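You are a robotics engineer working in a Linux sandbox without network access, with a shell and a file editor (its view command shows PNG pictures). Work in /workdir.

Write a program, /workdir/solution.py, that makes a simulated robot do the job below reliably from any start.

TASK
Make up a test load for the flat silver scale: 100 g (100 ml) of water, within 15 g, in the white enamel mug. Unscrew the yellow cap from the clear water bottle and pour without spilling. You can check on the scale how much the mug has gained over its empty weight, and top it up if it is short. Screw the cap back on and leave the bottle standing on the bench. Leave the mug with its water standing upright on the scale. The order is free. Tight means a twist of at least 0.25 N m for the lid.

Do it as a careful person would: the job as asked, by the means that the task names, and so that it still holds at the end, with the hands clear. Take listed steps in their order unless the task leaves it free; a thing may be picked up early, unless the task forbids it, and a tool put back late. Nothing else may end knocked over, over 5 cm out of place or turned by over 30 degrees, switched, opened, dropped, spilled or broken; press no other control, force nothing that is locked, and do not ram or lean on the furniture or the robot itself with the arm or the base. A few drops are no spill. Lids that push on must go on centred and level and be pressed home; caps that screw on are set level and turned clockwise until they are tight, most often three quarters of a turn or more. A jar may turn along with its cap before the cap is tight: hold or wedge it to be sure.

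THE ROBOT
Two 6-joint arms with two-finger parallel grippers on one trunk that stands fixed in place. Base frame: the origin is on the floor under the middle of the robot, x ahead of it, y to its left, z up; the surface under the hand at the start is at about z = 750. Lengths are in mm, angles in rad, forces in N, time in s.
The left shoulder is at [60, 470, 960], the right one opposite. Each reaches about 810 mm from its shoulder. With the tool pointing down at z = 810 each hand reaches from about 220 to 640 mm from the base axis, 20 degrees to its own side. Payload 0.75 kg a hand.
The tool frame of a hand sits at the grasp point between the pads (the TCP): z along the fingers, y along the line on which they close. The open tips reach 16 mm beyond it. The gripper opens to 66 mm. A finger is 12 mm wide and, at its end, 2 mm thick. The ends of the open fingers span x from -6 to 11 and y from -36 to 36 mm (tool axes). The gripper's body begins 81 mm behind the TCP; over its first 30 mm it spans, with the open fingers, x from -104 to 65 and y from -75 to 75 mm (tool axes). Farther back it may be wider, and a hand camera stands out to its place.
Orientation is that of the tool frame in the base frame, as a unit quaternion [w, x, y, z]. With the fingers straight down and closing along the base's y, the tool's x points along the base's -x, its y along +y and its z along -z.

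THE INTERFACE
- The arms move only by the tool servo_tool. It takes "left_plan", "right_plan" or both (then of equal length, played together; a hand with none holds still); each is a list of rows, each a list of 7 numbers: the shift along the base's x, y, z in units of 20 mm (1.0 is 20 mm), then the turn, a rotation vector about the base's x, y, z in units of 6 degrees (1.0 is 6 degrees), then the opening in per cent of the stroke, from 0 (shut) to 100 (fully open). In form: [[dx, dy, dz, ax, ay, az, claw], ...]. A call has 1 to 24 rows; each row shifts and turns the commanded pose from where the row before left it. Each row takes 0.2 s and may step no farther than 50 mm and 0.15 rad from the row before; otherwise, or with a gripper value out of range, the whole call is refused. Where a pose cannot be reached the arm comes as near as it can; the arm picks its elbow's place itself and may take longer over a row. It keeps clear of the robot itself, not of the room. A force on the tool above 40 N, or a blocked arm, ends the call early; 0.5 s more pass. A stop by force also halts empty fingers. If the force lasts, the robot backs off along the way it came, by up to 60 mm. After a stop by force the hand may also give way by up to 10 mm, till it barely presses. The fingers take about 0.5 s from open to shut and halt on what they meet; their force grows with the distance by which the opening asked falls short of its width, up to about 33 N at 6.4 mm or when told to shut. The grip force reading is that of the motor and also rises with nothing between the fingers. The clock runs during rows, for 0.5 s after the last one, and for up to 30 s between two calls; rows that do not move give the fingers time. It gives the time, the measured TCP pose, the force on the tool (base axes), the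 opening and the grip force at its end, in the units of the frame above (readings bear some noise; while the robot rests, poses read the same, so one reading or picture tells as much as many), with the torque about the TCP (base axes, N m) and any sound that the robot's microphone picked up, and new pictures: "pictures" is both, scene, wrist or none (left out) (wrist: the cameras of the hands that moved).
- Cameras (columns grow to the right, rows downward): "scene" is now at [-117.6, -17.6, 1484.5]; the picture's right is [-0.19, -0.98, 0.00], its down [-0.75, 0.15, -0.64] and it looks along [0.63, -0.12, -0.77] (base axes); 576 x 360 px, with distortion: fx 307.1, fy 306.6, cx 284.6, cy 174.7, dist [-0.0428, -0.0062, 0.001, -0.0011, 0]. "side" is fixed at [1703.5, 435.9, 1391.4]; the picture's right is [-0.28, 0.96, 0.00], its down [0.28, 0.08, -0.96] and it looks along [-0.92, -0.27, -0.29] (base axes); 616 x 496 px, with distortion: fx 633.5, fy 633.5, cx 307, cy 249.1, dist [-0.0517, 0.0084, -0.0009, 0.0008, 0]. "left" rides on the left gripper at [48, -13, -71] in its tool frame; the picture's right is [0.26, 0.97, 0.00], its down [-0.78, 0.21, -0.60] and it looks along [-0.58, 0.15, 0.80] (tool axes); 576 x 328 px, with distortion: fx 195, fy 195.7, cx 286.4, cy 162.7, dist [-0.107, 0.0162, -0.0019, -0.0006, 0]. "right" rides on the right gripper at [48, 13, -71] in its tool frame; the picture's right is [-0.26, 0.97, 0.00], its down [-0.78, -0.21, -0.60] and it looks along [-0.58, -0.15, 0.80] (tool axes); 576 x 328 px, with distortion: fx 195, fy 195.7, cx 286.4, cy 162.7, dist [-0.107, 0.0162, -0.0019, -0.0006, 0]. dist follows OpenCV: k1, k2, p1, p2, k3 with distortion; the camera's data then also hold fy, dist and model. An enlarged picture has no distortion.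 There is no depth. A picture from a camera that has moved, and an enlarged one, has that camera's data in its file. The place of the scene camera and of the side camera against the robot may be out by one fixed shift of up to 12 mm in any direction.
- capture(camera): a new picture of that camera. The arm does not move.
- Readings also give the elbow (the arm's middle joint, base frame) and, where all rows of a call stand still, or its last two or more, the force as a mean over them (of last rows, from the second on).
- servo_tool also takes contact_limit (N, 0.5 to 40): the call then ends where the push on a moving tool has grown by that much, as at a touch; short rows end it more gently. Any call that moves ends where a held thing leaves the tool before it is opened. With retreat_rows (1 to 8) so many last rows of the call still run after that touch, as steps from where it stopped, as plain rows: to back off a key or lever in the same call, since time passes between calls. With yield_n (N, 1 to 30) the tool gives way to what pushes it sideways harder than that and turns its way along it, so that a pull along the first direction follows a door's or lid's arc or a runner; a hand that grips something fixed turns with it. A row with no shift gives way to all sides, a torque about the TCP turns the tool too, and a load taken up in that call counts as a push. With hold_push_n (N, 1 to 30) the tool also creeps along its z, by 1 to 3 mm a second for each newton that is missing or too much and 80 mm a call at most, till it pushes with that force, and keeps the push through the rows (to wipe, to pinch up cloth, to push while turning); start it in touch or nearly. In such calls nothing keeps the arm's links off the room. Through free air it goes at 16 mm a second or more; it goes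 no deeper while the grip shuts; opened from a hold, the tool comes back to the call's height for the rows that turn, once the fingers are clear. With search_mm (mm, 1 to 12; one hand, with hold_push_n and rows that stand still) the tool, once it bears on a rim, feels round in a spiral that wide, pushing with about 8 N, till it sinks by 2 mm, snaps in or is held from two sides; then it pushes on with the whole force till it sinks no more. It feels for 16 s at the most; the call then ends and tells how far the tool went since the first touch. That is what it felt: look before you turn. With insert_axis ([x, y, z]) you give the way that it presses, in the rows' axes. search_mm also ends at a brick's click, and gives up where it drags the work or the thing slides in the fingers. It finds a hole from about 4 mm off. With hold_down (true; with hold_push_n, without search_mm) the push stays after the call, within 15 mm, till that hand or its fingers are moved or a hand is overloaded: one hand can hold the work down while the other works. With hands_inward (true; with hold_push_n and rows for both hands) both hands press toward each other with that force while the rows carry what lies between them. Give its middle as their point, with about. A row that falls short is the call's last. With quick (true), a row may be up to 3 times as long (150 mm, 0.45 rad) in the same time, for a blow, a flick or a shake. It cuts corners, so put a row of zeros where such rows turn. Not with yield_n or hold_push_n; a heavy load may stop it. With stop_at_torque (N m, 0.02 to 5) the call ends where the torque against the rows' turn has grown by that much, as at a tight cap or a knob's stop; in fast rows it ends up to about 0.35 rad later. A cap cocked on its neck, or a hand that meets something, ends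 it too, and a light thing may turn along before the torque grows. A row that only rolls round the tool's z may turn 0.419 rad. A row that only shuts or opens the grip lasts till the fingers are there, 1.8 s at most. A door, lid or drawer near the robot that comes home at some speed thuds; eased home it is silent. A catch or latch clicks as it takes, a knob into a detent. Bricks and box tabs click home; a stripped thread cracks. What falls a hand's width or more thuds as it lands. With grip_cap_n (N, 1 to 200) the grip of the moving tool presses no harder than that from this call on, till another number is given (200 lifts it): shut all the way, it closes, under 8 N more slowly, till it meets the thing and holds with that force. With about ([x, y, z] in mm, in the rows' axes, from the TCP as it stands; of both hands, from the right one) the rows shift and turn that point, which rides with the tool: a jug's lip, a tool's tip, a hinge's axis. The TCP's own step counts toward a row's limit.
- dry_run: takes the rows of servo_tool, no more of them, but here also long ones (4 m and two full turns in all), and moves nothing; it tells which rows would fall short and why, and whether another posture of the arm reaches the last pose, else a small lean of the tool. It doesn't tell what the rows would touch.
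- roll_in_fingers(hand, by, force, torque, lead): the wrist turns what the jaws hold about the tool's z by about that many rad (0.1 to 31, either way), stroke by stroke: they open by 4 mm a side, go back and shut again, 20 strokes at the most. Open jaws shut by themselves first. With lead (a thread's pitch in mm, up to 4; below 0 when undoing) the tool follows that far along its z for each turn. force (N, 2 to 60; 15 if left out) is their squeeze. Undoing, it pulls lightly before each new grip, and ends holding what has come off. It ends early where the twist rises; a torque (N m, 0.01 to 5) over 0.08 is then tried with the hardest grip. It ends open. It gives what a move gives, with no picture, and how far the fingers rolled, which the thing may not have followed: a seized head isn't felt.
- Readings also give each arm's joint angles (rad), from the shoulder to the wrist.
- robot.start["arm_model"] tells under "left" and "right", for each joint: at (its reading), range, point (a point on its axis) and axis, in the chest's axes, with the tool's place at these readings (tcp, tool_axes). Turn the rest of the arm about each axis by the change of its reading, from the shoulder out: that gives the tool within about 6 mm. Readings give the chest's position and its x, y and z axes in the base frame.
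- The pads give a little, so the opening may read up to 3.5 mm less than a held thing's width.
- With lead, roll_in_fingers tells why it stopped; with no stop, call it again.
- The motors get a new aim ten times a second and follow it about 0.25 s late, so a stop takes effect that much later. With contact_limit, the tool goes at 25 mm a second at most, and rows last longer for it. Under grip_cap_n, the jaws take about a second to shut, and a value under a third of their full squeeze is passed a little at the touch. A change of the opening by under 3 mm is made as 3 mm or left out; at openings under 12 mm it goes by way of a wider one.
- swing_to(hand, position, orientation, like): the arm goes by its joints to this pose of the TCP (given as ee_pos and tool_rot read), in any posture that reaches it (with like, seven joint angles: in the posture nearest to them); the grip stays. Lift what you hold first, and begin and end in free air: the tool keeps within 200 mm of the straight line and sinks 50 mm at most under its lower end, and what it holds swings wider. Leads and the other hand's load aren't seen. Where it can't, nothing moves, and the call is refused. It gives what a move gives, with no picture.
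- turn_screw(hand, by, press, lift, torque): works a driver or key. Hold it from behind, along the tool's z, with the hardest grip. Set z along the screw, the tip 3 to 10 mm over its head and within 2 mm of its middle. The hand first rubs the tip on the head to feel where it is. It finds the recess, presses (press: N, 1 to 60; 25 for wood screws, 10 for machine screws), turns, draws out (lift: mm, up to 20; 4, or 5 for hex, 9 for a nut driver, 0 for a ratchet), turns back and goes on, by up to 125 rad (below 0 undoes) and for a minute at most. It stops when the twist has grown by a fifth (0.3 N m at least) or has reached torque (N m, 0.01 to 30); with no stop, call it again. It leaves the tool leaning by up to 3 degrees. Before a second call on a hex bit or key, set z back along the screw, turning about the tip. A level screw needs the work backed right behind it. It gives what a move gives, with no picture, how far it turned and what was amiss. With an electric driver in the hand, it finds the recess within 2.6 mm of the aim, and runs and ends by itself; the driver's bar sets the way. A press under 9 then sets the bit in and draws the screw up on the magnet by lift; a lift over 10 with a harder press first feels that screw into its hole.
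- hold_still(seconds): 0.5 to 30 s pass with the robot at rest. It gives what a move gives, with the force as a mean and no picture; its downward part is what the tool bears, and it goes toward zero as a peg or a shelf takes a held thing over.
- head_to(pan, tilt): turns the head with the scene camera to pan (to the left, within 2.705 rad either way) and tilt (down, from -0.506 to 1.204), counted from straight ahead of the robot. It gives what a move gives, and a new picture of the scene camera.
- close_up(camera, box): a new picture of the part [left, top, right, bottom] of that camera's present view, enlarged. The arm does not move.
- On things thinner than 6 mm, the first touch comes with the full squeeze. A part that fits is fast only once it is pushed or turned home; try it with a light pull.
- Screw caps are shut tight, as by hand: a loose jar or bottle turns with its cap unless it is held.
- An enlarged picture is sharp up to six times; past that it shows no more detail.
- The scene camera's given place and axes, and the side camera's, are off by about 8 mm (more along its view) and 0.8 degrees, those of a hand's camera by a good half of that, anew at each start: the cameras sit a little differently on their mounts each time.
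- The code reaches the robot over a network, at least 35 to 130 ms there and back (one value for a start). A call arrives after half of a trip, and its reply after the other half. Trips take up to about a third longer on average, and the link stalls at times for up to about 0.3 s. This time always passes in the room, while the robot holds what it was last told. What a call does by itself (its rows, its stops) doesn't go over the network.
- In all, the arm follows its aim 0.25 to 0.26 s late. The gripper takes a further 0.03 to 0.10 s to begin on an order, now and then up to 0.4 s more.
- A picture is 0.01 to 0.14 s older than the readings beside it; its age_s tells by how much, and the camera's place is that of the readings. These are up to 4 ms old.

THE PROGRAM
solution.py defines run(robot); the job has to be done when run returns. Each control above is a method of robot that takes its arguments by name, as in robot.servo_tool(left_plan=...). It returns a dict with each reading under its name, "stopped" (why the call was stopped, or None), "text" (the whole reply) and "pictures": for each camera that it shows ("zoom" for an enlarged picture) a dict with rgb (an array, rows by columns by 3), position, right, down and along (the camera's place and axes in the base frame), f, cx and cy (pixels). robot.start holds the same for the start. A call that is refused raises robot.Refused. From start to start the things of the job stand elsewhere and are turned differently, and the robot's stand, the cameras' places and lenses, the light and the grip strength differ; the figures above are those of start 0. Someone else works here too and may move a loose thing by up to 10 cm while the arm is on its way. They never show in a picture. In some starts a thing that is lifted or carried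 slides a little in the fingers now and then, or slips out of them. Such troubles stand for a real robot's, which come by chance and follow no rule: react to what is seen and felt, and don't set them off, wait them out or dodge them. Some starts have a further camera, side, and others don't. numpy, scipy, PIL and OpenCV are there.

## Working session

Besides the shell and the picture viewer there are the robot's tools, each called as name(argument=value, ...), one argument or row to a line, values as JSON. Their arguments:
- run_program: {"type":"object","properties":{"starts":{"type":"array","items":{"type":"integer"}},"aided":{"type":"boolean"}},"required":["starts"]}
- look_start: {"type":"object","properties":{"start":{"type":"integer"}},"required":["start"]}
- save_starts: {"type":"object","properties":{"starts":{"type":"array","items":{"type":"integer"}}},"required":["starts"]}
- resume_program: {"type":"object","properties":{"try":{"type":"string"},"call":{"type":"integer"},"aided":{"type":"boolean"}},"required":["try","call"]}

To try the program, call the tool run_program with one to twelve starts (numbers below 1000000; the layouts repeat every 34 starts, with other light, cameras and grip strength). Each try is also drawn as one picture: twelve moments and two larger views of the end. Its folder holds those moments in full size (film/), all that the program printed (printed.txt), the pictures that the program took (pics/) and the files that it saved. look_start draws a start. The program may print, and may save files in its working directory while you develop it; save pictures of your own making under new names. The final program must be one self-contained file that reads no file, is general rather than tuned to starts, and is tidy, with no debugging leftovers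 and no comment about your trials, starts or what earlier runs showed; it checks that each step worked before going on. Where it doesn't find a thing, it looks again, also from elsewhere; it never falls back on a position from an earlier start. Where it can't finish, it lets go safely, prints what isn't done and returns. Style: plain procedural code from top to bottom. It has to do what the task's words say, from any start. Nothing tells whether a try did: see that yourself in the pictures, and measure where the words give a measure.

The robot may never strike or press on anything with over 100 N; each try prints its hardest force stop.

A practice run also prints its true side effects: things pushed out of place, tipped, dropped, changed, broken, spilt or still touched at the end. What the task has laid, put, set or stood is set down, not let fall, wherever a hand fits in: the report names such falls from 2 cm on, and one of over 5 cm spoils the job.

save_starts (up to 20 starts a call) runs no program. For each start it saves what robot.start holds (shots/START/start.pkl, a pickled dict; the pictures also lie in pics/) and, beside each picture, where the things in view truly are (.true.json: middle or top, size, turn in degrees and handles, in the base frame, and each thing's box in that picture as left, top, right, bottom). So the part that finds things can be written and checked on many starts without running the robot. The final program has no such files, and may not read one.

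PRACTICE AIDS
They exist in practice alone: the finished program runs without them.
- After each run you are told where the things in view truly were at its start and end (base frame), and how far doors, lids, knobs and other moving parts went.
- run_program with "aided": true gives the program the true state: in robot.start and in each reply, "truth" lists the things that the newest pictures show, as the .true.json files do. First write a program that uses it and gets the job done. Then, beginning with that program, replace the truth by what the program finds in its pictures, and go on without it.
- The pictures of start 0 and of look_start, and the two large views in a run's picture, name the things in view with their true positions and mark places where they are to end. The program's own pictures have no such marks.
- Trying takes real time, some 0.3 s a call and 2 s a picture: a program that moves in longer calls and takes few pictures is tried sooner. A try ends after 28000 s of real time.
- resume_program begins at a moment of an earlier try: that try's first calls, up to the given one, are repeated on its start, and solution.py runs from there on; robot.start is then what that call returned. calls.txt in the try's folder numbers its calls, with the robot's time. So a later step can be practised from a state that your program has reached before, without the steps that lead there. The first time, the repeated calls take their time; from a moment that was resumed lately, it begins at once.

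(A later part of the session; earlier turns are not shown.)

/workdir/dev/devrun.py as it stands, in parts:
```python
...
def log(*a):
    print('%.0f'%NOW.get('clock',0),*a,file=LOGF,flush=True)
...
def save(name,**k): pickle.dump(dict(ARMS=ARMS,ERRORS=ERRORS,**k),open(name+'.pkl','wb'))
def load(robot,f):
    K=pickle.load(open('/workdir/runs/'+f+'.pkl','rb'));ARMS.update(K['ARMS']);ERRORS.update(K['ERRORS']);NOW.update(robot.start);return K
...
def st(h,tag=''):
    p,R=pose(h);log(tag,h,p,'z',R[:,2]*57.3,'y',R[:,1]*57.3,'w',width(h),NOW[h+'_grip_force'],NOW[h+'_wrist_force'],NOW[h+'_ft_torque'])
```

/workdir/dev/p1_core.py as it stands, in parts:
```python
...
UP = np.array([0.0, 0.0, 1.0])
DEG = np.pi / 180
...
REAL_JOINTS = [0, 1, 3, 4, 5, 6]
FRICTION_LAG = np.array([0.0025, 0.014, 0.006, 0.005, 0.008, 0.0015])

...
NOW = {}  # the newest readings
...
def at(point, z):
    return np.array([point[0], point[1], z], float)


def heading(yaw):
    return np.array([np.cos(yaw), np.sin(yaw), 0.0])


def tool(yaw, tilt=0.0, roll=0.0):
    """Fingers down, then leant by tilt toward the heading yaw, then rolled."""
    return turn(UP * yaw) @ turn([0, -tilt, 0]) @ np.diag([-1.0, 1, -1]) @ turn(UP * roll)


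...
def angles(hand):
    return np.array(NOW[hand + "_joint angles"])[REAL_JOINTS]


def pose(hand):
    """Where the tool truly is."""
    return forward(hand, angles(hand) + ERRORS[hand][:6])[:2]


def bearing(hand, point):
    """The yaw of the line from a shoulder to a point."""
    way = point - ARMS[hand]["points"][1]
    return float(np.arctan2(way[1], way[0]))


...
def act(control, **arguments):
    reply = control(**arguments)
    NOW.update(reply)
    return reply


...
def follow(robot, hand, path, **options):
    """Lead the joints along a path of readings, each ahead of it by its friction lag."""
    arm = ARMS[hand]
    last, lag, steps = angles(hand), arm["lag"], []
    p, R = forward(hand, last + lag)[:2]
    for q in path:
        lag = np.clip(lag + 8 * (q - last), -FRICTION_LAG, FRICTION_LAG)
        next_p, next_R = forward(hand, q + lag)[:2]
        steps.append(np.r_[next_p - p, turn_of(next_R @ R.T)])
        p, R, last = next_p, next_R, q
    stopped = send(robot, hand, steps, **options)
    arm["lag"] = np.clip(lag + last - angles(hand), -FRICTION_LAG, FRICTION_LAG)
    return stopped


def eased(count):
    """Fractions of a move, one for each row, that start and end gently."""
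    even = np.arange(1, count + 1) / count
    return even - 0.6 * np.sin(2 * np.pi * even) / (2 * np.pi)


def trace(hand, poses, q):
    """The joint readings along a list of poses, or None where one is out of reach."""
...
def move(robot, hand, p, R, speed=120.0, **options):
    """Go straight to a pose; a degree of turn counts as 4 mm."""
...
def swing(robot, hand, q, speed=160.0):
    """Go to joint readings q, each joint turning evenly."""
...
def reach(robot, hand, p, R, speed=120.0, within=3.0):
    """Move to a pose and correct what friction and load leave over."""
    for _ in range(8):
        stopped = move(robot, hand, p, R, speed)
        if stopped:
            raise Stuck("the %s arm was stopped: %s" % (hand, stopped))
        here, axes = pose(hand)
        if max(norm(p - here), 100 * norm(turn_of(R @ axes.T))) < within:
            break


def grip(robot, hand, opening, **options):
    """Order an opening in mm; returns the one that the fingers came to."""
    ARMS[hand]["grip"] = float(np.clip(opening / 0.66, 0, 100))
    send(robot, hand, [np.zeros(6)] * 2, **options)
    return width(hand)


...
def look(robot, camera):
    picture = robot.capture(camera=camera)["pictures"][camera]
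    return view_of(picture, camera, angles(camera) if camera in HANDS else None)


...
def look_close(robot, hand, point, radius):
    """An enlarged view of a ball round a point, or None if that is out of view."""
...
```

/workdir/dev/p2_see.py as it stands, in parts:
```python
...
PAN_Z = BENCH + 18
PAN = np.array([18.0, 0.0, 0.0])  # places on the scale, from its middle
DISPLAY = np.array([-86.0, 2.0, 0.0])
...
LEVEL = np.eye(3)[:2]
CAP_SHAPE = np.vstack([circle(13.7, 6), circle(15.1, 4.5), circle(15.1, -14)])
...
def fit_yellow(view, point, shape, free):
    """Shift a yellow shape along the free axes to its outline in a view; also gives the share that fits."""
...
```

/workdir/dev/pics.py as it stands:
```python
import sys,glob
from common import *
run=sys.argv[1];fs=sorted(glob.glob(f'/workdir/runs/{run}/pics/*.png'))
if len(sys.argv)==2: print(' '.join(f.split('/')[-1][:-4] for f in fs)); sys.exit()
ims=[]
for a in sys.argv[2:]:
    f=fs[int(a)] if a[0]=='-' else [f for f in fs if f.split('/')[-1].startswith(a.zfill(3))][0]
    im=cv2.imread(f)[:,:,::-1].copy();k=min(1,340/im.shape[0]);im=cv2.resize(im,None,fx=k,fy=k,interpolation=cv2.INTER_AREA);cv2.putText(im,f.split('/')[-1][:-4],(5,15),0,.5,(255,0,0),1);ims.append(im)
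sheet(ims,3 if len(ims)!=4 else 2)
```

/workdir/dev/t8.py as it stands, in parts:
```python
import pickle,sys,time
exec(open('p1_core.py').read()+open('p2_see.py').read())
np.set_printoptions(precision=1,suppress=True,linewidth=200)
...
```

run_program(
  starts=[1,5],
)

```text
start 1: the program ran to its end; ended at 72 s after 77 calls; force stops 0; side effects: none; picture: runs/010_start1/film.png
truly, at the start (base frame, mm): water bottle middle [447.0, -164.0, 856.0], turned 25.0 degrees; enamel mug middle [349.0, 49.0, 790.0], turned -10.0 degrees; fruit scale pan top [448.0, 205.0, 768.0], turned -90.0 degrees; lid middle [447.0, -164.0, 960.0], turned 25.0 degrees; fruit scale tare button middle [344.0, 150.0, 769.0], slid to -0.0 (shut 0.0, open 2.0); fruit scale middle [430.0, 205.0, 759.0], turned -90.0 degrees
truly, at the end (base frame, mm): water bottle middle [447.0, -164.0, 856.0], turned 25.0 degrees; enamel mug middle [349.0, 49.0, 790.0], turned -10.0 degrees; fruit scale pan top [448.0, 205.0, 768.0], turned -90.0 degrees; lid middle [447.0, -164.0, 960.0], turned 25.0 degrees; fruit scale tare button middle [344.0, 150.0, 769.0], slid to -0.0 (shut 0.0, open 2.0); fruit scale middle [430.0, 205.0, 759.0], turned -90.0 degrees; foam sleeve middle [690.0, -184.0, 758.0], its own corners [[626.0, -160.0, 759.0], [630.0, -218.0, 760.0], [754.0, -209.0, 757.0], [750.0, -151.0, 760.0]], 100% lying open
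truly, parts that move: fruit scale tare button slides from 0 (shut) to 2 (open) mm: -0 at the start, -0 to -0 on the way, -0 at the end

start 5: the program ran to its end; ended at 78 s after 78 calls; force stops 0; side effects: none; picture: runs/010_start5/film.png
truly, at the start (base frame, mm): water bottle middle [580.0, -240.0, 856.0], turned -155.0 degrees; enamel mug middle [449.0, 8.0, 790.0], turned -12.0 degrees; fruit scale pan top [498.0, 198.0, 768.0], turned -90.0 degrees; fruit scale tare button middle [394.0, 143.0, 769.0], slid to -0.0 (shut 0.0, open 2.0); fruit scale middle [480.0, 198.0, 759.0], turned -90.0 degrees; fitted sleeve middle [594.0, -756.0, 782.0], its own corners [[538.0, -742.0, 783.0], [544.0, -789.0, 773.0], [649.0, -786.0, 775.0], [645.0, -721.0, 792.0]], 100% lying open; large sleeved mango middle [594.0, -755.0, 782.0], turned 6.0 degrees; lid middle [580.0, -240.0, 960.0], turned -155.0 degrees
truly, at the end (base frame, mm): water bottle middle [580.0, -240.0, 856.0], turned -155.0 degrees; enamel mug middle [449.0, 8.0, 790.0], turned -12.0 degrees; fruit scale pan top [498.0, 198.0, 768.0], turned -90.0 degrees; lid middle [580.0, -240.0, 960.0], turned -155.0 degrees; fruit scale tare button middle [394.0, 143.0, 769.0], slid to -0.0 (shut 0.0, open 2.0); fruit scale middle [480.0, 198.0, 759.0], turned -90.0 degrees
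truly, parts that move: fruit scale tare button slides from 0 (shut) to 2 (open) mm: -0 at the start, -0 to -0 on the way, -0 at the end
```

```bash
cd /workdir; python3 -c "
import pickle,numpy as np,glob
for f in glob.glob('runs/010*/o.pkl'):
  for h,r in pickle.load(open(f,'rb')).items():
    print(f,h)
    for j in range(6): print(' '.join('%3.0f'%x for x in (r[3:,j]-r[3:,6+j])*1000))
"
```

```text
runs/010_start5/o.pkl right
 -1   0  -1  -4  -5  -8  -7  -7  -8  -6  -7  -7  -6  -3  -4  -4  -3  -2  -2  -1  -3  -2  -2  -2  -2  -5  -5  -6  -6  -3  -6  -6  -7
 -2  -4  -4 -11 -20 -25 -32 -39 -39 -41 -44 -44 -44 -34 -25 -18 -11  -6   0  -4  -2  -4  -2  -2  -2 -11 -18 -25 -32 -39 -39 -44 -41
  2   1   5   1  -5  -9 -11 -10 -12 -16  -6  -9  -7  -3   1   1   5   7  -1   3  -0   2   3   1  -1  -5  -9  -9 -10 -14 -12  -9 -12
 -1   1   1  -1  -5   0  -2  -1  -2  -2  -3  -5  -6   0   2   1   2   4   5   5   6   1   1   1   1  -3  -3  -2  -2  -5  -5  -6  -1
  2  -4  -4  -5  -7  -5  -8  -4  -4  -4  -7  -7 -10   0   1   0  -4  -3   1  -3   0  -4   1   1   1  -5  -2  -7  -8  -8  -8 -13  -9
  4   6   4   2   2   0   0   1   1   4   5   3   5   7   5   4   6   6   6   7   5   4   2   2   2   0   2   2   1   3   4   6   5
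runs/010_start5/o.pkl left
  4   4   3  -0  -1  -1  -0  -0  -3  -1   2  -0  -3   2   5   5   2   4   2   5   4   5   3   1   1  -2  -3  -1  -2  -1  -1  -1  -0
-16 -14 -16 -23 -30 -37 -44 -51 -56 -58 -55 -58 -57 -50 -43 -36 -29 -22 -20 -18 -18 -18 -16 -16 -16 -23 -30 -37 -44 -49 -55 -56 -55
 12   9  11   7   3  -1  -3  -2  -4  -3  -5  -6  -3   3   7  11  15  13  14  16  15  12  13  13  11   7   3  -1  -3  -4  -3   0  -2
 35  31  28  22  21  26  31  29  16  24  31  34  21  32  36  33  26  23  29  35  34  32  26  26  26  24  23  30  19  29  30  24  32
 10   8   4  -1   1   1  -2  -5   7   4  -1   8   3   2   7  11   9   7  10   3   8   9   9   7   7   1   1   1   0  -2  -2  -3  -1
-24 -22 -20 -20 -22 -24 -26 -23 -13 -18 -24 -26 -21 -22 -22 -20 -18 -16 -21 -22 -20 -20 -18 -18 -18 -20 -22 -26 -14 -19 -21 -18 -24
runs/010_start1/o.pkl right
 -3   0  -2  -4  -5  -4  -2  -5  -1  -4  -4  -7  -4  -1  -2  -1   1  -2   0  -1   0  -2   1   1  -1  -4  -5  -6  -4  -7  -3  -4  -4
 -8  -5  -8 -15 -22 -29 -36 -43 -43 -45 -48 -43 -50 -41 -34 -27 -20 -13  -8  -5  -6  -8 -10 -10 -10 -19 -26 -33 -40 -45 -47 -45 -45
  3  -1   3  -1  -5  -9 -13  -2  -6  -8  -5  -9  -1   3   4   4   3   7   1  -2   2   6   4   3   3  -1  -5  -8  -8  -7 -11 -11 -12
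 -0  -3   1  -4  -5  -4  -8  -5  -9  -6 -10  -3  -7  -3  -3  -4  -5  -1  -4  -0  -3   1  -4  -4  -4  -4  -5  -4  -8  -5  -9  -4  -8
 -2   1  -5 -11 -11 -14  -7 -14 -10 -12 -15  -6 -11  -4  -1  -6  -3  -3  -4  -2  -1  -3  -6  -6  -6  -8 -13 -13  -9 -12 -10  -8 -10
 -5  -1  -3  -5  -7  -7  -6  -6  -4  -6  -5  -7  -4  -2  -2  -1  -1  -2   1  -2  -2  -1   1   1   1  -1  -3  -5  -4  -6  -3  -5  -3
runs/010_start1/o.pkl left
  1   4   2  -1  -4  -2  -1  -1  -2  -2  -1  -2  -2   1   4   2   1   1   2   2   5   4   6   4   4   1   0   0   1  -1  -4  -3  -3
-15 -17 -17 -26 -33 -40 -47 -54 -57 -52 -54 -52 -56 -47 -40 -33 -26 -19 -16 -17 -15 -15 -14 -17 -17 -24 -31 -38 -45 -52 -56 -54 -54
 13  13  14  10   6   2  -1  -1  -2  -4  -4  -3  -4   2   4   8  12  13  13  10   9  10  10  10  10   6   2  -0  -2  -6  -2  -0  -1
 10  24  18  14  12  16  18  21  24  18  23  17  20  24  24  20  18  15  14  22  31  28  27  25  25  19  17  22  23  24  13  16  12
  4   7   8   2  -3  -0  -3  -3  -2  -6  -2  -3  -3   3   8   8   6  11   4   7   9   9   7   7   7  -0  -3  -5  -8   1  -4  -7  -5
 -2 -19 -10 -12 -12 -14 -16 -18 -19  -8 -16 -11 -16 -14 -12 -10  -6  -6  -6 -14 -23 -17 -15 -15 -15 -16 -18 -20 -20 -20  -6 -12  -3
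```

```bash
cd /workdir/dev; python3 - <<'E'
s=open('p1_core.py').read()
def rep(a,b):
    global s
    assert a in s,a
    s=s.replace(a,b)
rep('[0.0025, 0.014, 0.006, 0.005, 0.008, 0.0015]','[0.0015, 0.016, 0.005, 0.002, 0.003, 0.0005]')
rep('''    for q in path:
        lag = np.clip(lag + 8 * (q - last),''','''    gain = 6 * (np.abs(np.array(path) - last).max(0) > 0.0015)
    for q in path:
        lag = np.clip(lag + gain * (q - last),''')
rep('for _ in range(8):\n        stopped = move','for _ in range(14):\n        stopped = move')
open('p1_core.py','w').write(s)
s=open('devrun.py').read()
s+='''
def TT(robot,cam='scene',names=('water bottle','lid')):
    T={t['name']:t for t in robot.capture(camera=cam).get('truth',[])}
    log('  truth',*[(n[-3:],T[n]['centre'],T[n]['yaw'],T[n]['tilt']) for n in names if n in T])
'''
open('devrun.py','w').write(s)
E
cat > exp5.py <<'E'
def run(robot):
    K=load(robot,'007_start0/s2');cap=K['cap'];scale=K['scale'];b=bearing('right',cap)
    grip(robot,'right',50);reach(robot,'right',cap+UP*40,tool(b))
    swing(robot,'right',angles('right')+[0,0,0,0,0,160*DEG],speed=300)
    cap,s=fit_yellow(look_close(robot,'right',cap,35),cap,CAP_SHAPE,LEVEL);log(cap,s)
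    R=pose('right')[1];c=NOW['clock']
    reach(robot,'right',cap+UP*4,tool(b,0,162*DEG),speed=50,within=1.0);st('right','at cap %.1f'%(NOW['clock']-c))
    grip(robot,'right',0);st('right','gripped');TT(robot,'right')
    p=pose('right')[0]
    for a0,a1 in ((0,130),(130,260),(260,285),(285,324)):
        A=np.linspace(a0,a1,int((a1-a0)/7)+1)[1:]
        follow(robot,'right',trace('right',[(p+UP*np.interp(a,[0,280,324],[0,2.4,12]),tool(b,0,(162-a)*DEG)) for a in A],angles('right')))
        st('right',a1);TT(robot,'right')
    move(robot,'right',p+UP*50,tool(b,0,-162*DEG),speed=40);TT(robot,'right');look_close(robot,'right',cap,45)
    swing(robot,'right',angles('right')+[0,0,0,0,0,162*DEG],speed=300);TT(robot,'right');look_close(robot,'right',cap,45);look(robot,'left')
    pl,Rl=pose('left');mouth=Rl.T@(cap+UP*3-pl);log('mouth',mouth)
    disp=scale+DISPLAY;sp=disp+[-40,-190,200]
    reach(robot,'right',np.array([300,-250,1060.]),tool(.8),within=20)
    reach(robot,'left',pl+UP*70,Rl,speed=60,within=5);st('left','lifted');TT(robot)
    mug=at(scale+PAN,PAN_Z+80);yaw=bearing('left',mug)
    for _ in range(3): yaw=bearing('left',mug+heading(yaw+90*DEG)*120)
    d=heading(yaw-90*DEG)
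    def ppose(t):
        R=tool(yaw,90*DEG,t*DEG);lip=mouth+np.array([0,-11,0])
        return mug-d*np.interp(t,[0,45,90],[90,18,15])+UP*np.interp(t,[0,45,60,90],[200,100,65,35])-R@lip,R
    reach(robot,'left',*ppose(0),speed=100,within=8);st('left','over');TT(robot)
    reach(robot,'right',sp,tool(78*DEG,40*DEG),within=15);look(robot,'right');look_close(robot,'right',disp,45)
    follow(robot,'left',trace('left',[ppose(t) for t in 50*eased(20)],angles('left')));reach(robot,'left',*ppose(50));st('left','50');TT(robot);look(robot,'left');look(robot,'right')
    save('s4',cap=cap,scale=scale,mouth=mouth,pl=pl,Rl=Rl)
    for t in range(53,81,3):
        move(robot,'left',*ppose(t),speed=60);look_close(robot,'right',disp,45);log(t,angles('left')[5]/DEG,pose('left')[0]-ppose(t)[0],[l for l in NOW['text'].split('\n') if 'sound' in l])
        if t>70: act(robot.hold_still,seconds=2);look_close(robot,'right',disp,45)
    TT(robot,'side');look(robot,'left');look(robot,'right');log([t for t in robot.capture(camera='side')['truth'] if t['name'] in ('water bottle','enamel mug')])
E
cat p1_core.py p2_see.py devrun.py exp5.py > ../solution.py
```

```text
(no output)
```

resume_program(
  try="007_start0",
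  call=105,
  aided=true,
)

```text
start 0: the program crashed; ended at 189 s after 33 calls; force stops 1, the hardest at 40 N; side effects: bottle is still touched; bottle/cap is still touched; picture: runs/011_start0/film.png
truly, at the start (base frame, mm): water bottle middle [396.0, -175.0, 856.0], turned -65.0 degrees; enamel mug middle [335.0, -19.0, 790.0], turned 63.0 degrees; fruit scale pan top [401.0, 250.0, 768.0], turned -90.0 degrees; lid middle [396.0, -175.0, 960.0], turned -65.0 degrees; fruit scale tare button middle [297.0, 195.0, 769.0], slid to -0.0 (shut 0.0, open 2.0); fruit scale middle [383.0, 250.0, 759.0], turned -90.0 degrees
truly, at the end (base frame, mm): water bottle middle [392.0, -173.0, 858.0], turned -66.0 degrees; enamel mug middle [399.0, 260.0, 808.0], turned 96.0 degrees; fruit scale pan top [401.0, 250.0, 768.0], turned -90.0 degrees; lid middle [296.0, -253.0, 1050.0], turned 97.0 degrees; foam sleeve middle [690.0, -234.0, 758.0], its own corners [[626.0, -210.0, 759.0], [630.0, -268.0, 760.0], [754.0, -259.0, 757.0], [750.0, -201.0, 760.0]], 100% lying open; foam sleeve middle [710.0, -310.0, 770.0], its own corners [[660.0, -356.0, 773.0], [713.0, -378.0, 775.0], [761.0, -264.0, 766.0], [708.0, -241.0, 771.0]], 100% lying open; foam sleeve middle [715.0, -311.0, 757.0], its own corners [[654.0, -279.0, 760.0], [651.0, -337.0, 756.0], [776.0, -342.0, 760.0], [779.0, -284.0, 757.0]], 100% lying open; foam sleeve middle [695.0, -387.0, 758.0], its own corners [[638.0, -348.0, 757.0], [629.0, -405.0, 761.0], [752.0, -426.0, 758.0], [761.0, -368.0, 759.0]], 100% lying open; fruit scale tare button middle [297.0, 195.0, 769.0], slid to -0.0 (shut 0.0, open 2.0); fruit scale middle [383.0, 250.0, 759.0], turned -90.0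 degrees; mango stalk middle [820.0, -230.0, 753.0], turned -70.0 degrees; foam sleeve middle [725.0, -458.0, 757.0], its own corners [[665.0, -426.0, 760.0], [661.0, -484.0, 755.0], [785.0, -491.0, 760.0], [789.0, -433.0, 758.0]], 100% lying open
truly, parts that move: fruit scale tare button slides from 0 (shut) to 2 (open) mm: -0 at the start, -0 to -0 on the way, -0 at the end
Traceback (most recent call last):
  File "solution.py", line 587, in run
    reach(robot,'left',pl+UP*70,Rl,speed=60,within=5);st('left','lifted');TT(robot)
    ~~~~~^^^^^^^^^^^^^^^^^^^^^^^^^^^^^^^^^^^^^^^^^^^^
  File "solution.py", line 203, in reach
    raise Stuck("the %s arm was stopped: %s" % (hand, stopped))
<run_path>.Stuck: the left arm was stopped: stopped in row 6 (left hand): the force on the tool passed its limit at 40 N (the readings are from after the stop); the commanded pose is now the measured one
```

```bash
cd /workdir; cat runs/011*/log.txt; tail -1 runs/011*/calls.txt; cd dev; python3 pics.py 011_start0
```

```text
155 [ 401.3 -171.7  960. ] 1.0
163 at cap 7.6 right [ 401.2 -172.   964. ] z [ -0.1  -0.  -57.3] y [ 49.4 -29.   -0. ] w 50.3 0.1 [0.0, 0.1, -7.2] [-0.06, 0.1, 0.02]
164 gripped right [ 401.2 -172.   964.9] z [  0.    0.  -57.3] y [ 49.4 -29.   -0. ] w 30.0 33.1 [4.7, 4.8, 0.5] [-0.33, 0.39, 0.01]
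164   truth ('tle', [396.0, -177.0, 857.0], -66.0, 0) ('lid', [397.0, -177.0, 960.0], -66.0, 1)
168 130 right [ 400.9 -172.4  970.1] z [ -2.7  -0.5 -57.2] y [-8.9 56.6 -0.1] w 30.0 33.2 [-16.3, -13.2, -17.0] [0.5, -0.4, -0.05]
168   truth ('tle', [393.0, -179.0, 860.0], -66.0, 1) ('lid', [395.0, -179.0, 964.0], 62.0, 1)
173 260 right [ 402.2 -172.   970. ] z [ -2.1  -0.5 -57.3] y [-37.  -43.7   1.8] w 30.0 32.9 [-19.1, -13.5, -16.5] [0.53, -0.68, -0.09]
173   truth ('tle', [394.0, -178.0, 858.0], -66.0, 2) ('lid', [398.0, -178.0, 965.0], -168.0, 2)
175 285 right [ 403.8 -170.5  968.5] z [ -0.6  -0.  -57.3] y [-14.9 -55.3   0.2] w 30.0 33.5 [1.8, 2.3, -5.3] [0.07, -0.2, 0.0]
175   truth ('tle', [397.0, -177.0, 857.0], -66.0, 2) ('lid', [400.0, -177.0, 964.0], -143.0, 1)
176 324 right [ 401.7 -170.6  977.7] z [ -1.1   0.5 -57.3] y [ 22.6 -52.7  -0.9] w 30.0 33.2 [-3.9, -3.3, -9.6] [0.34, -0.32, -0.04]
176   truth ('tle', [396.0, -177.0, 857.0], -66.0, 1) ('lid', [398.0, -176.0, 973.0], -105.0, 2)
178   truth ('tle', [396.0, -177.0, 857.0], -66.0, 1) ('lid', [400.0, -176.0, 1012.0], -105.0, 1)
185   truth ('tle', [395.0, -177.0, 857.0], -66.0, 1) ('lid', [396.0, -177.0, 1027.0], 94.0, 2)
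185 mouth [-115.4   -2.6   -1.8]
138 188.6 s servo_tool
131_zoom 142_right 144_right 147_right 149_right 151_right 153_right 154_zoom 158_right 159_zoom 160_left
```

```bash
cd /workdir; ls; ls dev runs; cat dev/p1_core.py
```

```text
dev
pics
runs
shots
solution.py
start0
dev:
common.py
devrun.py
err0.py
exp1.py
exp2.py
exp3.py
exp4.py
exp5.py
lib0.py
p1_core.py
p2_see.py
pics.py
reg.py
sheet.png
sheet.py
t1.py
t2.py
t3.py
t4.py
t5.py
t6.py
t7.py
t8.py
t9.py

runs:
003_start0
004_start0
005_start0
005_start26
005_start8
006_start0
006_start7
007_start0
008_start0
009_start0
010_start1
010_start5
011_start0
"""Weigh out 100 g of water from a screw-cap bottle into a mug on a scale.

The arms first calibrate themselves on the grain of the bench. The mug is set on
the scale, the left hand holds the bottle and pours, and the right hand works the
cap and reads the scale with its camera. Lengths are in mm, angles in rad.
"""
import cv2
import numpy as np
from scipy.optimize import least_squares
from scipy.spatial.transform import Rotation

BENCH = 750.0
UP = np.array([0.0, 0.0, 1.0])
DEG = np.pi / 180
HANDS = ("left", "right")
REAL_JOINTS = [0, 1, 3, 4, 5, 6]
FRICTION_LAG = np.array([0.0015, 0.016, 0.005, 0.002, 0.003, 0.0005])

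ARMS = {}  # per hand: kinematics, friction state and grip order
ERRORS = {}  # per camera: its mount's shift and turn, and before them a hand's six joint offsets
NOW = {}  # the newest readings


class Stuck(Exception):
    """A step that cannot be done."""


# ---------------------------------------------------------------- kinematics

def turn(vector):
    return Rotation.from_rotvec(vector).as_matrix()


def turn_of(matrix):
    return Rotation.from_matrix(matrix).as_rotvec()


def norm(vector):
    return float(np.linalg.norm(vector))


def at(point, z):
    return np.array([point[0], point[1], z], float)


def heading(yaw):
    return np.array([np.cos(yaw), np.sin(yaw), 0.0])


def tool(yaw, tilt=0.0, roll=0.0):
    """Fingers down, then leant by tilt toward the heading yaw, then rolled."""
    return turn(UP * yaw) @ turn([0, -tilt, 0]) @ np.diag([-1.0, 1, -1]) @ turn(UP * roll)


def set_up_arms(start):
    NOW.clear()
    NOW.update(start)
    ERRORS.update(left=np.zeros(12), right=np.zeros(12), scene=np.zeros(6))
    chest = np.array(start["chest position"])
    for hand in HANDS:
        model = start["arm_model"][hand]
        axes = np.array(model["axis"])[REAL_JOINTS]
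        ARMS[hand] = {
            "at": np.array(model["at"])[REAL_JOINTS],
            "range": np.array(model["range"])[REAL_JOINTS],
            "points": np.array(model["point"])[REAL_JOINTS] + chest,
            "axes": axes / np.linalg.norm(axes, axis=1)[:, None],
            "tcp": np.array(model["tcp"]) + chest,
            "tool": Rotation.from_matrix(np.array(model["tool_axes"]).T).as_matrix(),
            "first picture": start["pictures"][hand],
            "lag": np.zeros(6),
            "grip": 100.0,
        }


def forward(hand, q):
    """The TCP, the tool's axes, the Jacobian and the joints' places at angles q."""
    arm = ARMS[hand]
    R, t, axes, points = np.eye(3), np.zeros(3), [], []
    for axis, point, Q in zip(arm["axes"], arm["points"], turn(arm["axes"] * (q - arm["at"])[:, None])):
        axes.append(R @ axis)
        points.append(R @ point + t)
        t = t + R @ (point - Q @ point)
        R = R @ Q
    p, axes, points = R @ arm["tcp"] + t, np.array(axes), np.array(points)
    return p, R @ arm["tool"], np.vstack([np.cross(axes, p - points).T, axes.T]), points


def inverse(hand, p, R, q):
    """Joint readings near q that truly put the tool at (p, R), or None."""
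    arm = ARMS[hand]
    weight = np.array([1, 1, 1, 200, 200, 200.0])
    for _ in range(40):
        here, axes, jacobian, _ = forward(hand, q + ERRORS[hand][:6])
        miss = np.r_[p - here, turn_of(R @ axes.T)] * weight
        if norm(miss) < 0.05:
            return q
        jacobian = jacobian * weight[:, None]
        step = np.linalg.solve(jacobian.T @ jacobian + 9 * np.eye(6), jacobian.T @ miss)
        q = np.clip(q + step * min(1, 0.4 / np.abs(step).max()), arm["range"][:, 0] + 0.03, arm["range"][:, 1] - 0.03)
    return None


def angles(hand):
    return np.array(NOW[hand + "_joint angles"])[REAL_JOINTS]


def pose(hand):
    """Where the tool truly is."""
    return forward(hand, angles(hand) + ERRORS[hand][:6])[:2]


def bearing(hand, point):
    """The yaw of the line from a shoulder to a point."""
    way = point - ARMS[hand]["points"][1]
    return float(np.arctan2(way[1], way[0]))


def width(hand):
    return NOW[hand + "_grip_width"]


# -------------------------------------------------------------------- motion

def act(control, **arguments):
    reply = control(**arguments)
    NOW.update(reply)
    return reply


def send(robot, hand, steps, **options):
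    """Play steps (shift and turn, base axes) as rows. Returns why it was stopped, or None."""
    rows = []
    for step in steps:
        count = int(max(norm(step[:3]) / 48, norm(step[3:]) / 0.14)) + 1
        row = np.r_[step[:3] / 20, step[3:] / (6 * DEG)] / count
        rows += [row.tolist() + [ARMS[hand]["grip"]]] * count
    for first in range(0, len(rows), 24):
        stopped = act(robot.servo_tool, **{hand + "_plan": rows[first:first + 24]}, **options)["stopped"]
        if stopped:
            return stopped
    return None


def follow(robot, hand, path, **options):
    """Lead the joints along a path of readings, each ahead of it by its friction lag."""
    arm = ARMS[hand]
    last, lag, steps = angles(hand), arm["lag"], []
    p, R = forward(hand, last + lag)[:2]
    gain = 6 * (np.abs(np.array(path) - last).max(0) > 0.0015)
    for q in path:
        lag = np.clip(lag + gain * (q - last), -FRICTION_LAG, FRICTION_LAG)
        next_p, next_R = forward(hand, q + lag)[:2]
        steps.append(np.r_[next_p - p, turn_of(next_R @ R.T)])
        p, R, last = next_p, next_R, q
    stopped = send(robot, hand, steps, **options)
    arm["lag"] = np.clip(lag + last - angles(hand), -FRICTION_LAG, FRICTION_LAG)
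    return stopped


def eased(count):
    """Fractions of a move, one for each row, that start and end gently."""
    even = np.arange(1, count + 1) / count
    return even - 0.6 * np.sin(2 * np.pi * even) / (2 * np.pi)


def trace(hand, poses, q):
    """The joint readings along a list of poses, or None where one is out of reach."""
    path = []
    for p, R in poses:
        q = inverse(hand, p, R, q)
        if q is None:
            return None
        path.append(q)
    return path


def move(robot, hand, p, R, speed=120.0, **options):
    """Go straight to a pose; a degree of turn counts as 4 mm."""
    here, axes = pose(hand)
    spin = turn_of(R @ axes.T)
    count = int(max(norm(p - here), 4 * norm(spin) / DEG) / (0.2 * speed)) + 1
    path = trace(hand, [(here + (p - here) * s, turn(spin * s) @ axes) for s in eased(count)], angles(hand))
    if path is None:
        raise Stuck("the %s hand cannot reach %s" % (hand, np.round(p)))
    return follow(robot, hand, path, **options)


def swing(robot, hand, q, speed=160.0):
    """Go to joint readings q, each joint turning evenly."""
    last = angles(hand)
    count = int(max(np.abs(q - last) * [600, 600, 500, 230, 230, 200]) / (0.2 * speed)) + 1
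    stopped = follow(robot, hand, [last + (q - last) * s for s in eased(count)])
    if stopped:
        raise Stuck("the %s arm was stopped: %s" % (hand, stopped))


def reach(robot, hand, p, R, speed=120.0, within=3.0):
    """Move to a pose and correct what friction and load leave over."""
    for _ in range(14):
        stopped = move(robot, hand, p, R, speed)
        if stopped:
            raise Stuck("the %s arm was stopped: %s" % (hand, stopped))
        here, axes = pose(hand)
        if max(norm(p - here), 100 * norm(turn_of(R @ axes.T))) < within:
            break


def grip(robot, hand, opening, **options):
    """Order an opening in mm; returns the one that the fingers came to."""
    ARMS[hand]["grip"] = float(np.clip(opening / 0.66, 0, 100))
    send(robot, hand, [np.zeros(6)] * 2, **options)
    return width(hand)


# ------------------------------------------------------------------- cameras

def view_of(picture, camera, q):
    """A picture with its camera, put right by the calibration; q are a hand's joint readings."""
    view = {"rgb": picture["rgb"], "picture": picture, "camera": camera, "q": q,
            "place": np.array(picture["position"], float),
            "axes": np.array([picture["right"], picture["down"], picture["along"]], float).T,
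            "focal": np.array([picture["f"], picture.get("fy", picture["f"])]),
            "centre": np.array([picture["cx"], picture["cy"]]),
            "dist": np.array(picture.get("dist", np.zeros(5)))}
    error = ERRORS[camera]
    p, R = true_p, true_R = np.zeros(3), np.eye(3)
    if camera in HANDS:
        p, R = forward(camera, q)[:2]
        true_p, true_R = forward(camera, q + error[:6])[:2]
    view["place"] = true_p + true_R @ (R.T @ (view["place"] - p) + error[-6:-3])
    view["axes"] = true_R @ turn(error[-3:]) @ R.T @ view["axes"]
    return view


def look(robot, camera):
    picture = robot.capture(camera=camera)["pictures"][camera]
    return view_of(picture, camera, angles(camera) if camera in HANDS else None)


def project(view, points):
    """Pixels of points; NaN for those that the lens cannot show."""
    d = (np.asarray(points, float) - view["place"]) @ view["axes"]
    depth = np.where(d[..., 2] > 1, d[..., 2], np.nan)
    x, y = d[..., 0] / depth, d[..., 1] / depth
    r = x * x + y * y
    k = view["dist"]
    gain = np.where(r < (6.0 if view["camera"] in HANDS else 2.0), 1 + k[0] * r + k[1] * r * r, np.nan)
    bent = np.stack([x * gain + 2 * k[2] * x * y + k[3] * (r + 2 * x * x),
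                     y * gain + 2 * k[3] * x * y + k[2] * (r + 2 * y * y)], -1)
    return bent * view["focal"] + view["centre"]


def colours(view, points):
    """The picture's colours at a table of points; black where they are out of view."""
    pixels = np.nan_to_num(project(view, points), nan=-9).astype(np.float32)
    return cv2.remap(view["rgb"], pixels, None, cv2.INTER_LINEAR).astype(np.float32)


def lens_at(hand, q):
    """What a hand's camera would see at joint readings q, as a view without a new picture."""
    first = ARMS[hand]["first picture"]
    p, R = forward(hand, q)[:2]
    carry = R @ ARMS[hand]["tool"].T
    moved = {name: carry @ first[name] for name in ("right", "down", "along")}
    return view_of(dict(first, position=p + carry @ (first["position"] - ARMS[hand]["tcp"]), **moved), hand, q)


def look_close(robot, hand, point, radius):
    """An enlarged view of a ball round a point, or None if that is out of view."""
    lens = lens_at(hand, angles(hand))
    pixels = project(lens, point + radius * np.vstack([lens["axes"].T, -lens["axes"].T]))
    size = np.array(lens["rgb"].shape[1::-1])
    if np.isnan(pixels).any() or (pixels.mean(0) < 0).any() or (pixels.mean(0) > size).any():
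        return None
    box = np.r_[np.maximum(pixels.min(0), 0), np.minimum(pixels.max(0) + 1, size)].astype(int)
    return view_of(robot.close_up(camera=hand, box=box.tolist())["pictures"]["zoom"], hand, angles(hand))


def grid(low, high, step, z):
    x, y = np.meshgrid(np.arange(low[0], high[0], step), np.arange(low[1], high[1], step), indexing="ij")
    return np.stack([x, y, np.full_like(x, z)], -1)


# --------------------------------------------------------------- calibration

def grain(view, points):
    """The wood grain that a view shows at a grid of bench points, and where it shows any."""
    rgb = colours(view, points)
    grey = rgb.mean(2)
    wood = (grey > 55) & (rgb[..., 0] > rgb[..., 2] * 1.12) & (rgb[..., 2] > rgb[..., 0] * 0.3)
    wood = cv2.morphologyEx(wood.astype(np.uint8), cv2.MORPH_CLOSE, np.ones((9, 9)))
    sight = view["place"] - points
    wood = cv2.erode(wood, np.ones((5, 5))) * (sight[..., 2] > 0.42 * np.linalg.norm(sight, axis=2))
    wood = wood.astype(np.float32)
    fine, broad = [cv2.GaussianBlur(np.log(grey + 5) * wood, (0, 0), s) / (cv2.GaussianBlur(wood, (0, 0), s) + 1e-4)
                   for s in (1.2, 6)]
    return (fine - broad) * wood, wood


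def match_grain(first, second, points, span, half=16):
    """Pairs of bench points at which two views show the same grain, up to span cells apart."""
    (a, wood_a), (b, wood_b) = first, second
    b = np.pad(b, span)
    step = points[1, 0, 0] - points[0, 0, 0]
    pairs = []
    for i in range(half, a.shape[0] - half, int(48 / step)):
        for j in range(half, a.shape[1] - half, int(48 / step)):
            patch = np.s_[i - half:i + half, j - half:j + half]
            if not wood_a[i, j] or wood_a[patch].mean() < 0.9 or wood_b[patch].mean() < 0.7:
                continue
            fit = cv2.matchTemplate(b[i - half:i + half + 2 * span, j - half:j + half + 2 * span], a[patch],
                                    cv2.TM_CCOEFF_NORMED)
            u, v = np.unravel_index(fit.argmax(), fit.shape)
            if fit[u, v] > 0.5 and min(u, v) > 0 and max(u, v) < 2 * span:
                peak = [(c[0] - c[2]) / (2 * (c[0] + c[2] - 2 * c[1]) - 1e-9)
                        for c in (fit[u - 1:u + 2, v], fit[u, v - 1:v + 2])]
                pairs.append([points[i, j], points[i, j] + step * np.r_[np.add(peak, [u - span, v - span]), 0]])
    pairs = np.array(pairs)
    if len(pairs) < 8:
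        return pairs[:0]
    agree = cv2.findHomography(pairs[:, 0, :2].copy(), pairs[:, 1, :2].copy(), cv2.RANSAC, 1.5 * step)[1][:, 0] > 0
    return pairs[agree] if agree.sum() >= 8 else pairs[:0]


def renewed(views):
    return [view_of(view["picture"], view["camera"], view["q"]) for view in views]


def calibration_misfit(errors, views, owners, rays):
    """How far apart matched rays meet the bench, and how unlikely the errors are."""
    ERRORS.update(zip(("left", "right", "scene"), np.split(errors.copy(), [12, 24])))
    views = renewed(views)
    places = np.array([view["place"] for view in views])[owners]
    ways = np.einsum("nkij,nkj->nki", np.array([view["axes"] for view in views])[owners], rays)
    lengths = (BENCH - places[..., 2]) / ways[..., 2]
    spots = places + ways * lengths[..., None]
    apart = (spots[:, 0, :2] - spots[:, 1, :2]) * (350 / lengths.mean(1))[:, None] ** 2
    usual = [0.025, 0.007, 0.007, 0.045, 0.04, 0.04, 4, 4, 4, 0.006, 0.006, 0.006] * 2 + [8] * 3 + [0.01] * 3
    return np.r_[apart.ravel(), 2 * errors / usual]


def calibrate(views):
    """Fit joint offsets and camera mounts so that all views agree on the bench's grain."""
    errors = np.r_[ERRORS["left"], ERRORS["right"], ERRORS["scene"]]
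    for step, span in ((3.0, 28), (2.0, 10), (1.5, 4)):
        views = renewed(views)
        points = grid((180, -600), (900, 600), step, BENCH)
        grains = [grain(view, points) for view in views]
        owners, rays = [], []
        for i in range(len(views)):
            for j in range(i):
                for pair in match_grain(grains[i], grains[j], points, span):
                    owners.append((i, j))
                    rays.append([(spot - views[k]["place"]) @ views[k]["axes"] for spot, k in zip(pair, (i, j))])
        if len(owners) < 50:
            return False
        owners, rays = np.array(owners), np.array(rays)
        rays /= np.linalg.norm(rays, axis=2)[..., None]
        errors = least_squares(calibration_misfit, errors, args=(views, owners, rays), x_scale="jac",
                               loss="soft_l1", f_scale=step, max_nfev=15).x
        misfit = calibration_misfit(errors, views, owners, rays)
    well_seen = [view["camera"] for k, view in enumerate(views) if (owners == k).sum() > 30]
    NOW["cal"] = (np.median(np.abs(misfit)), np.bincount(owners.ravel()))
    return np.median(np.abs(misfit)) < 1.0 and min(well_seen.count(hand) for hand in HANDS) >= 5


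def park(robot, hand):
    """Hold a hand high on its own side, fingers down."""
    side = 1 if hand == "left" else -1
    spot = np.array([320, 400 * side, 1060.0])
    reach(robot, hand, spot, tool(bearing(hand, spot)), speed=180, within=25)


def survey(robot, stations):
    """Pictures of the bench from both hands; a station is x, y, z, yaw, tilt and roll for the left one."""
    views = []
    for hand, side in zip(HANDS, (1, -1)):
        for x, y, z, yaw, tilt, roll in stations:
            R = tool(yaw * side * DEG, tilt * DEG, roll * side * DEG)
            swing(robot, hand, inverse(hand, np.array([x, y * side, z], float), R, angles(hand)), speed=200)
            views.append(look(robot, hand))
        park(robot, hand)
    return views + [look(robot, "scene")]
```

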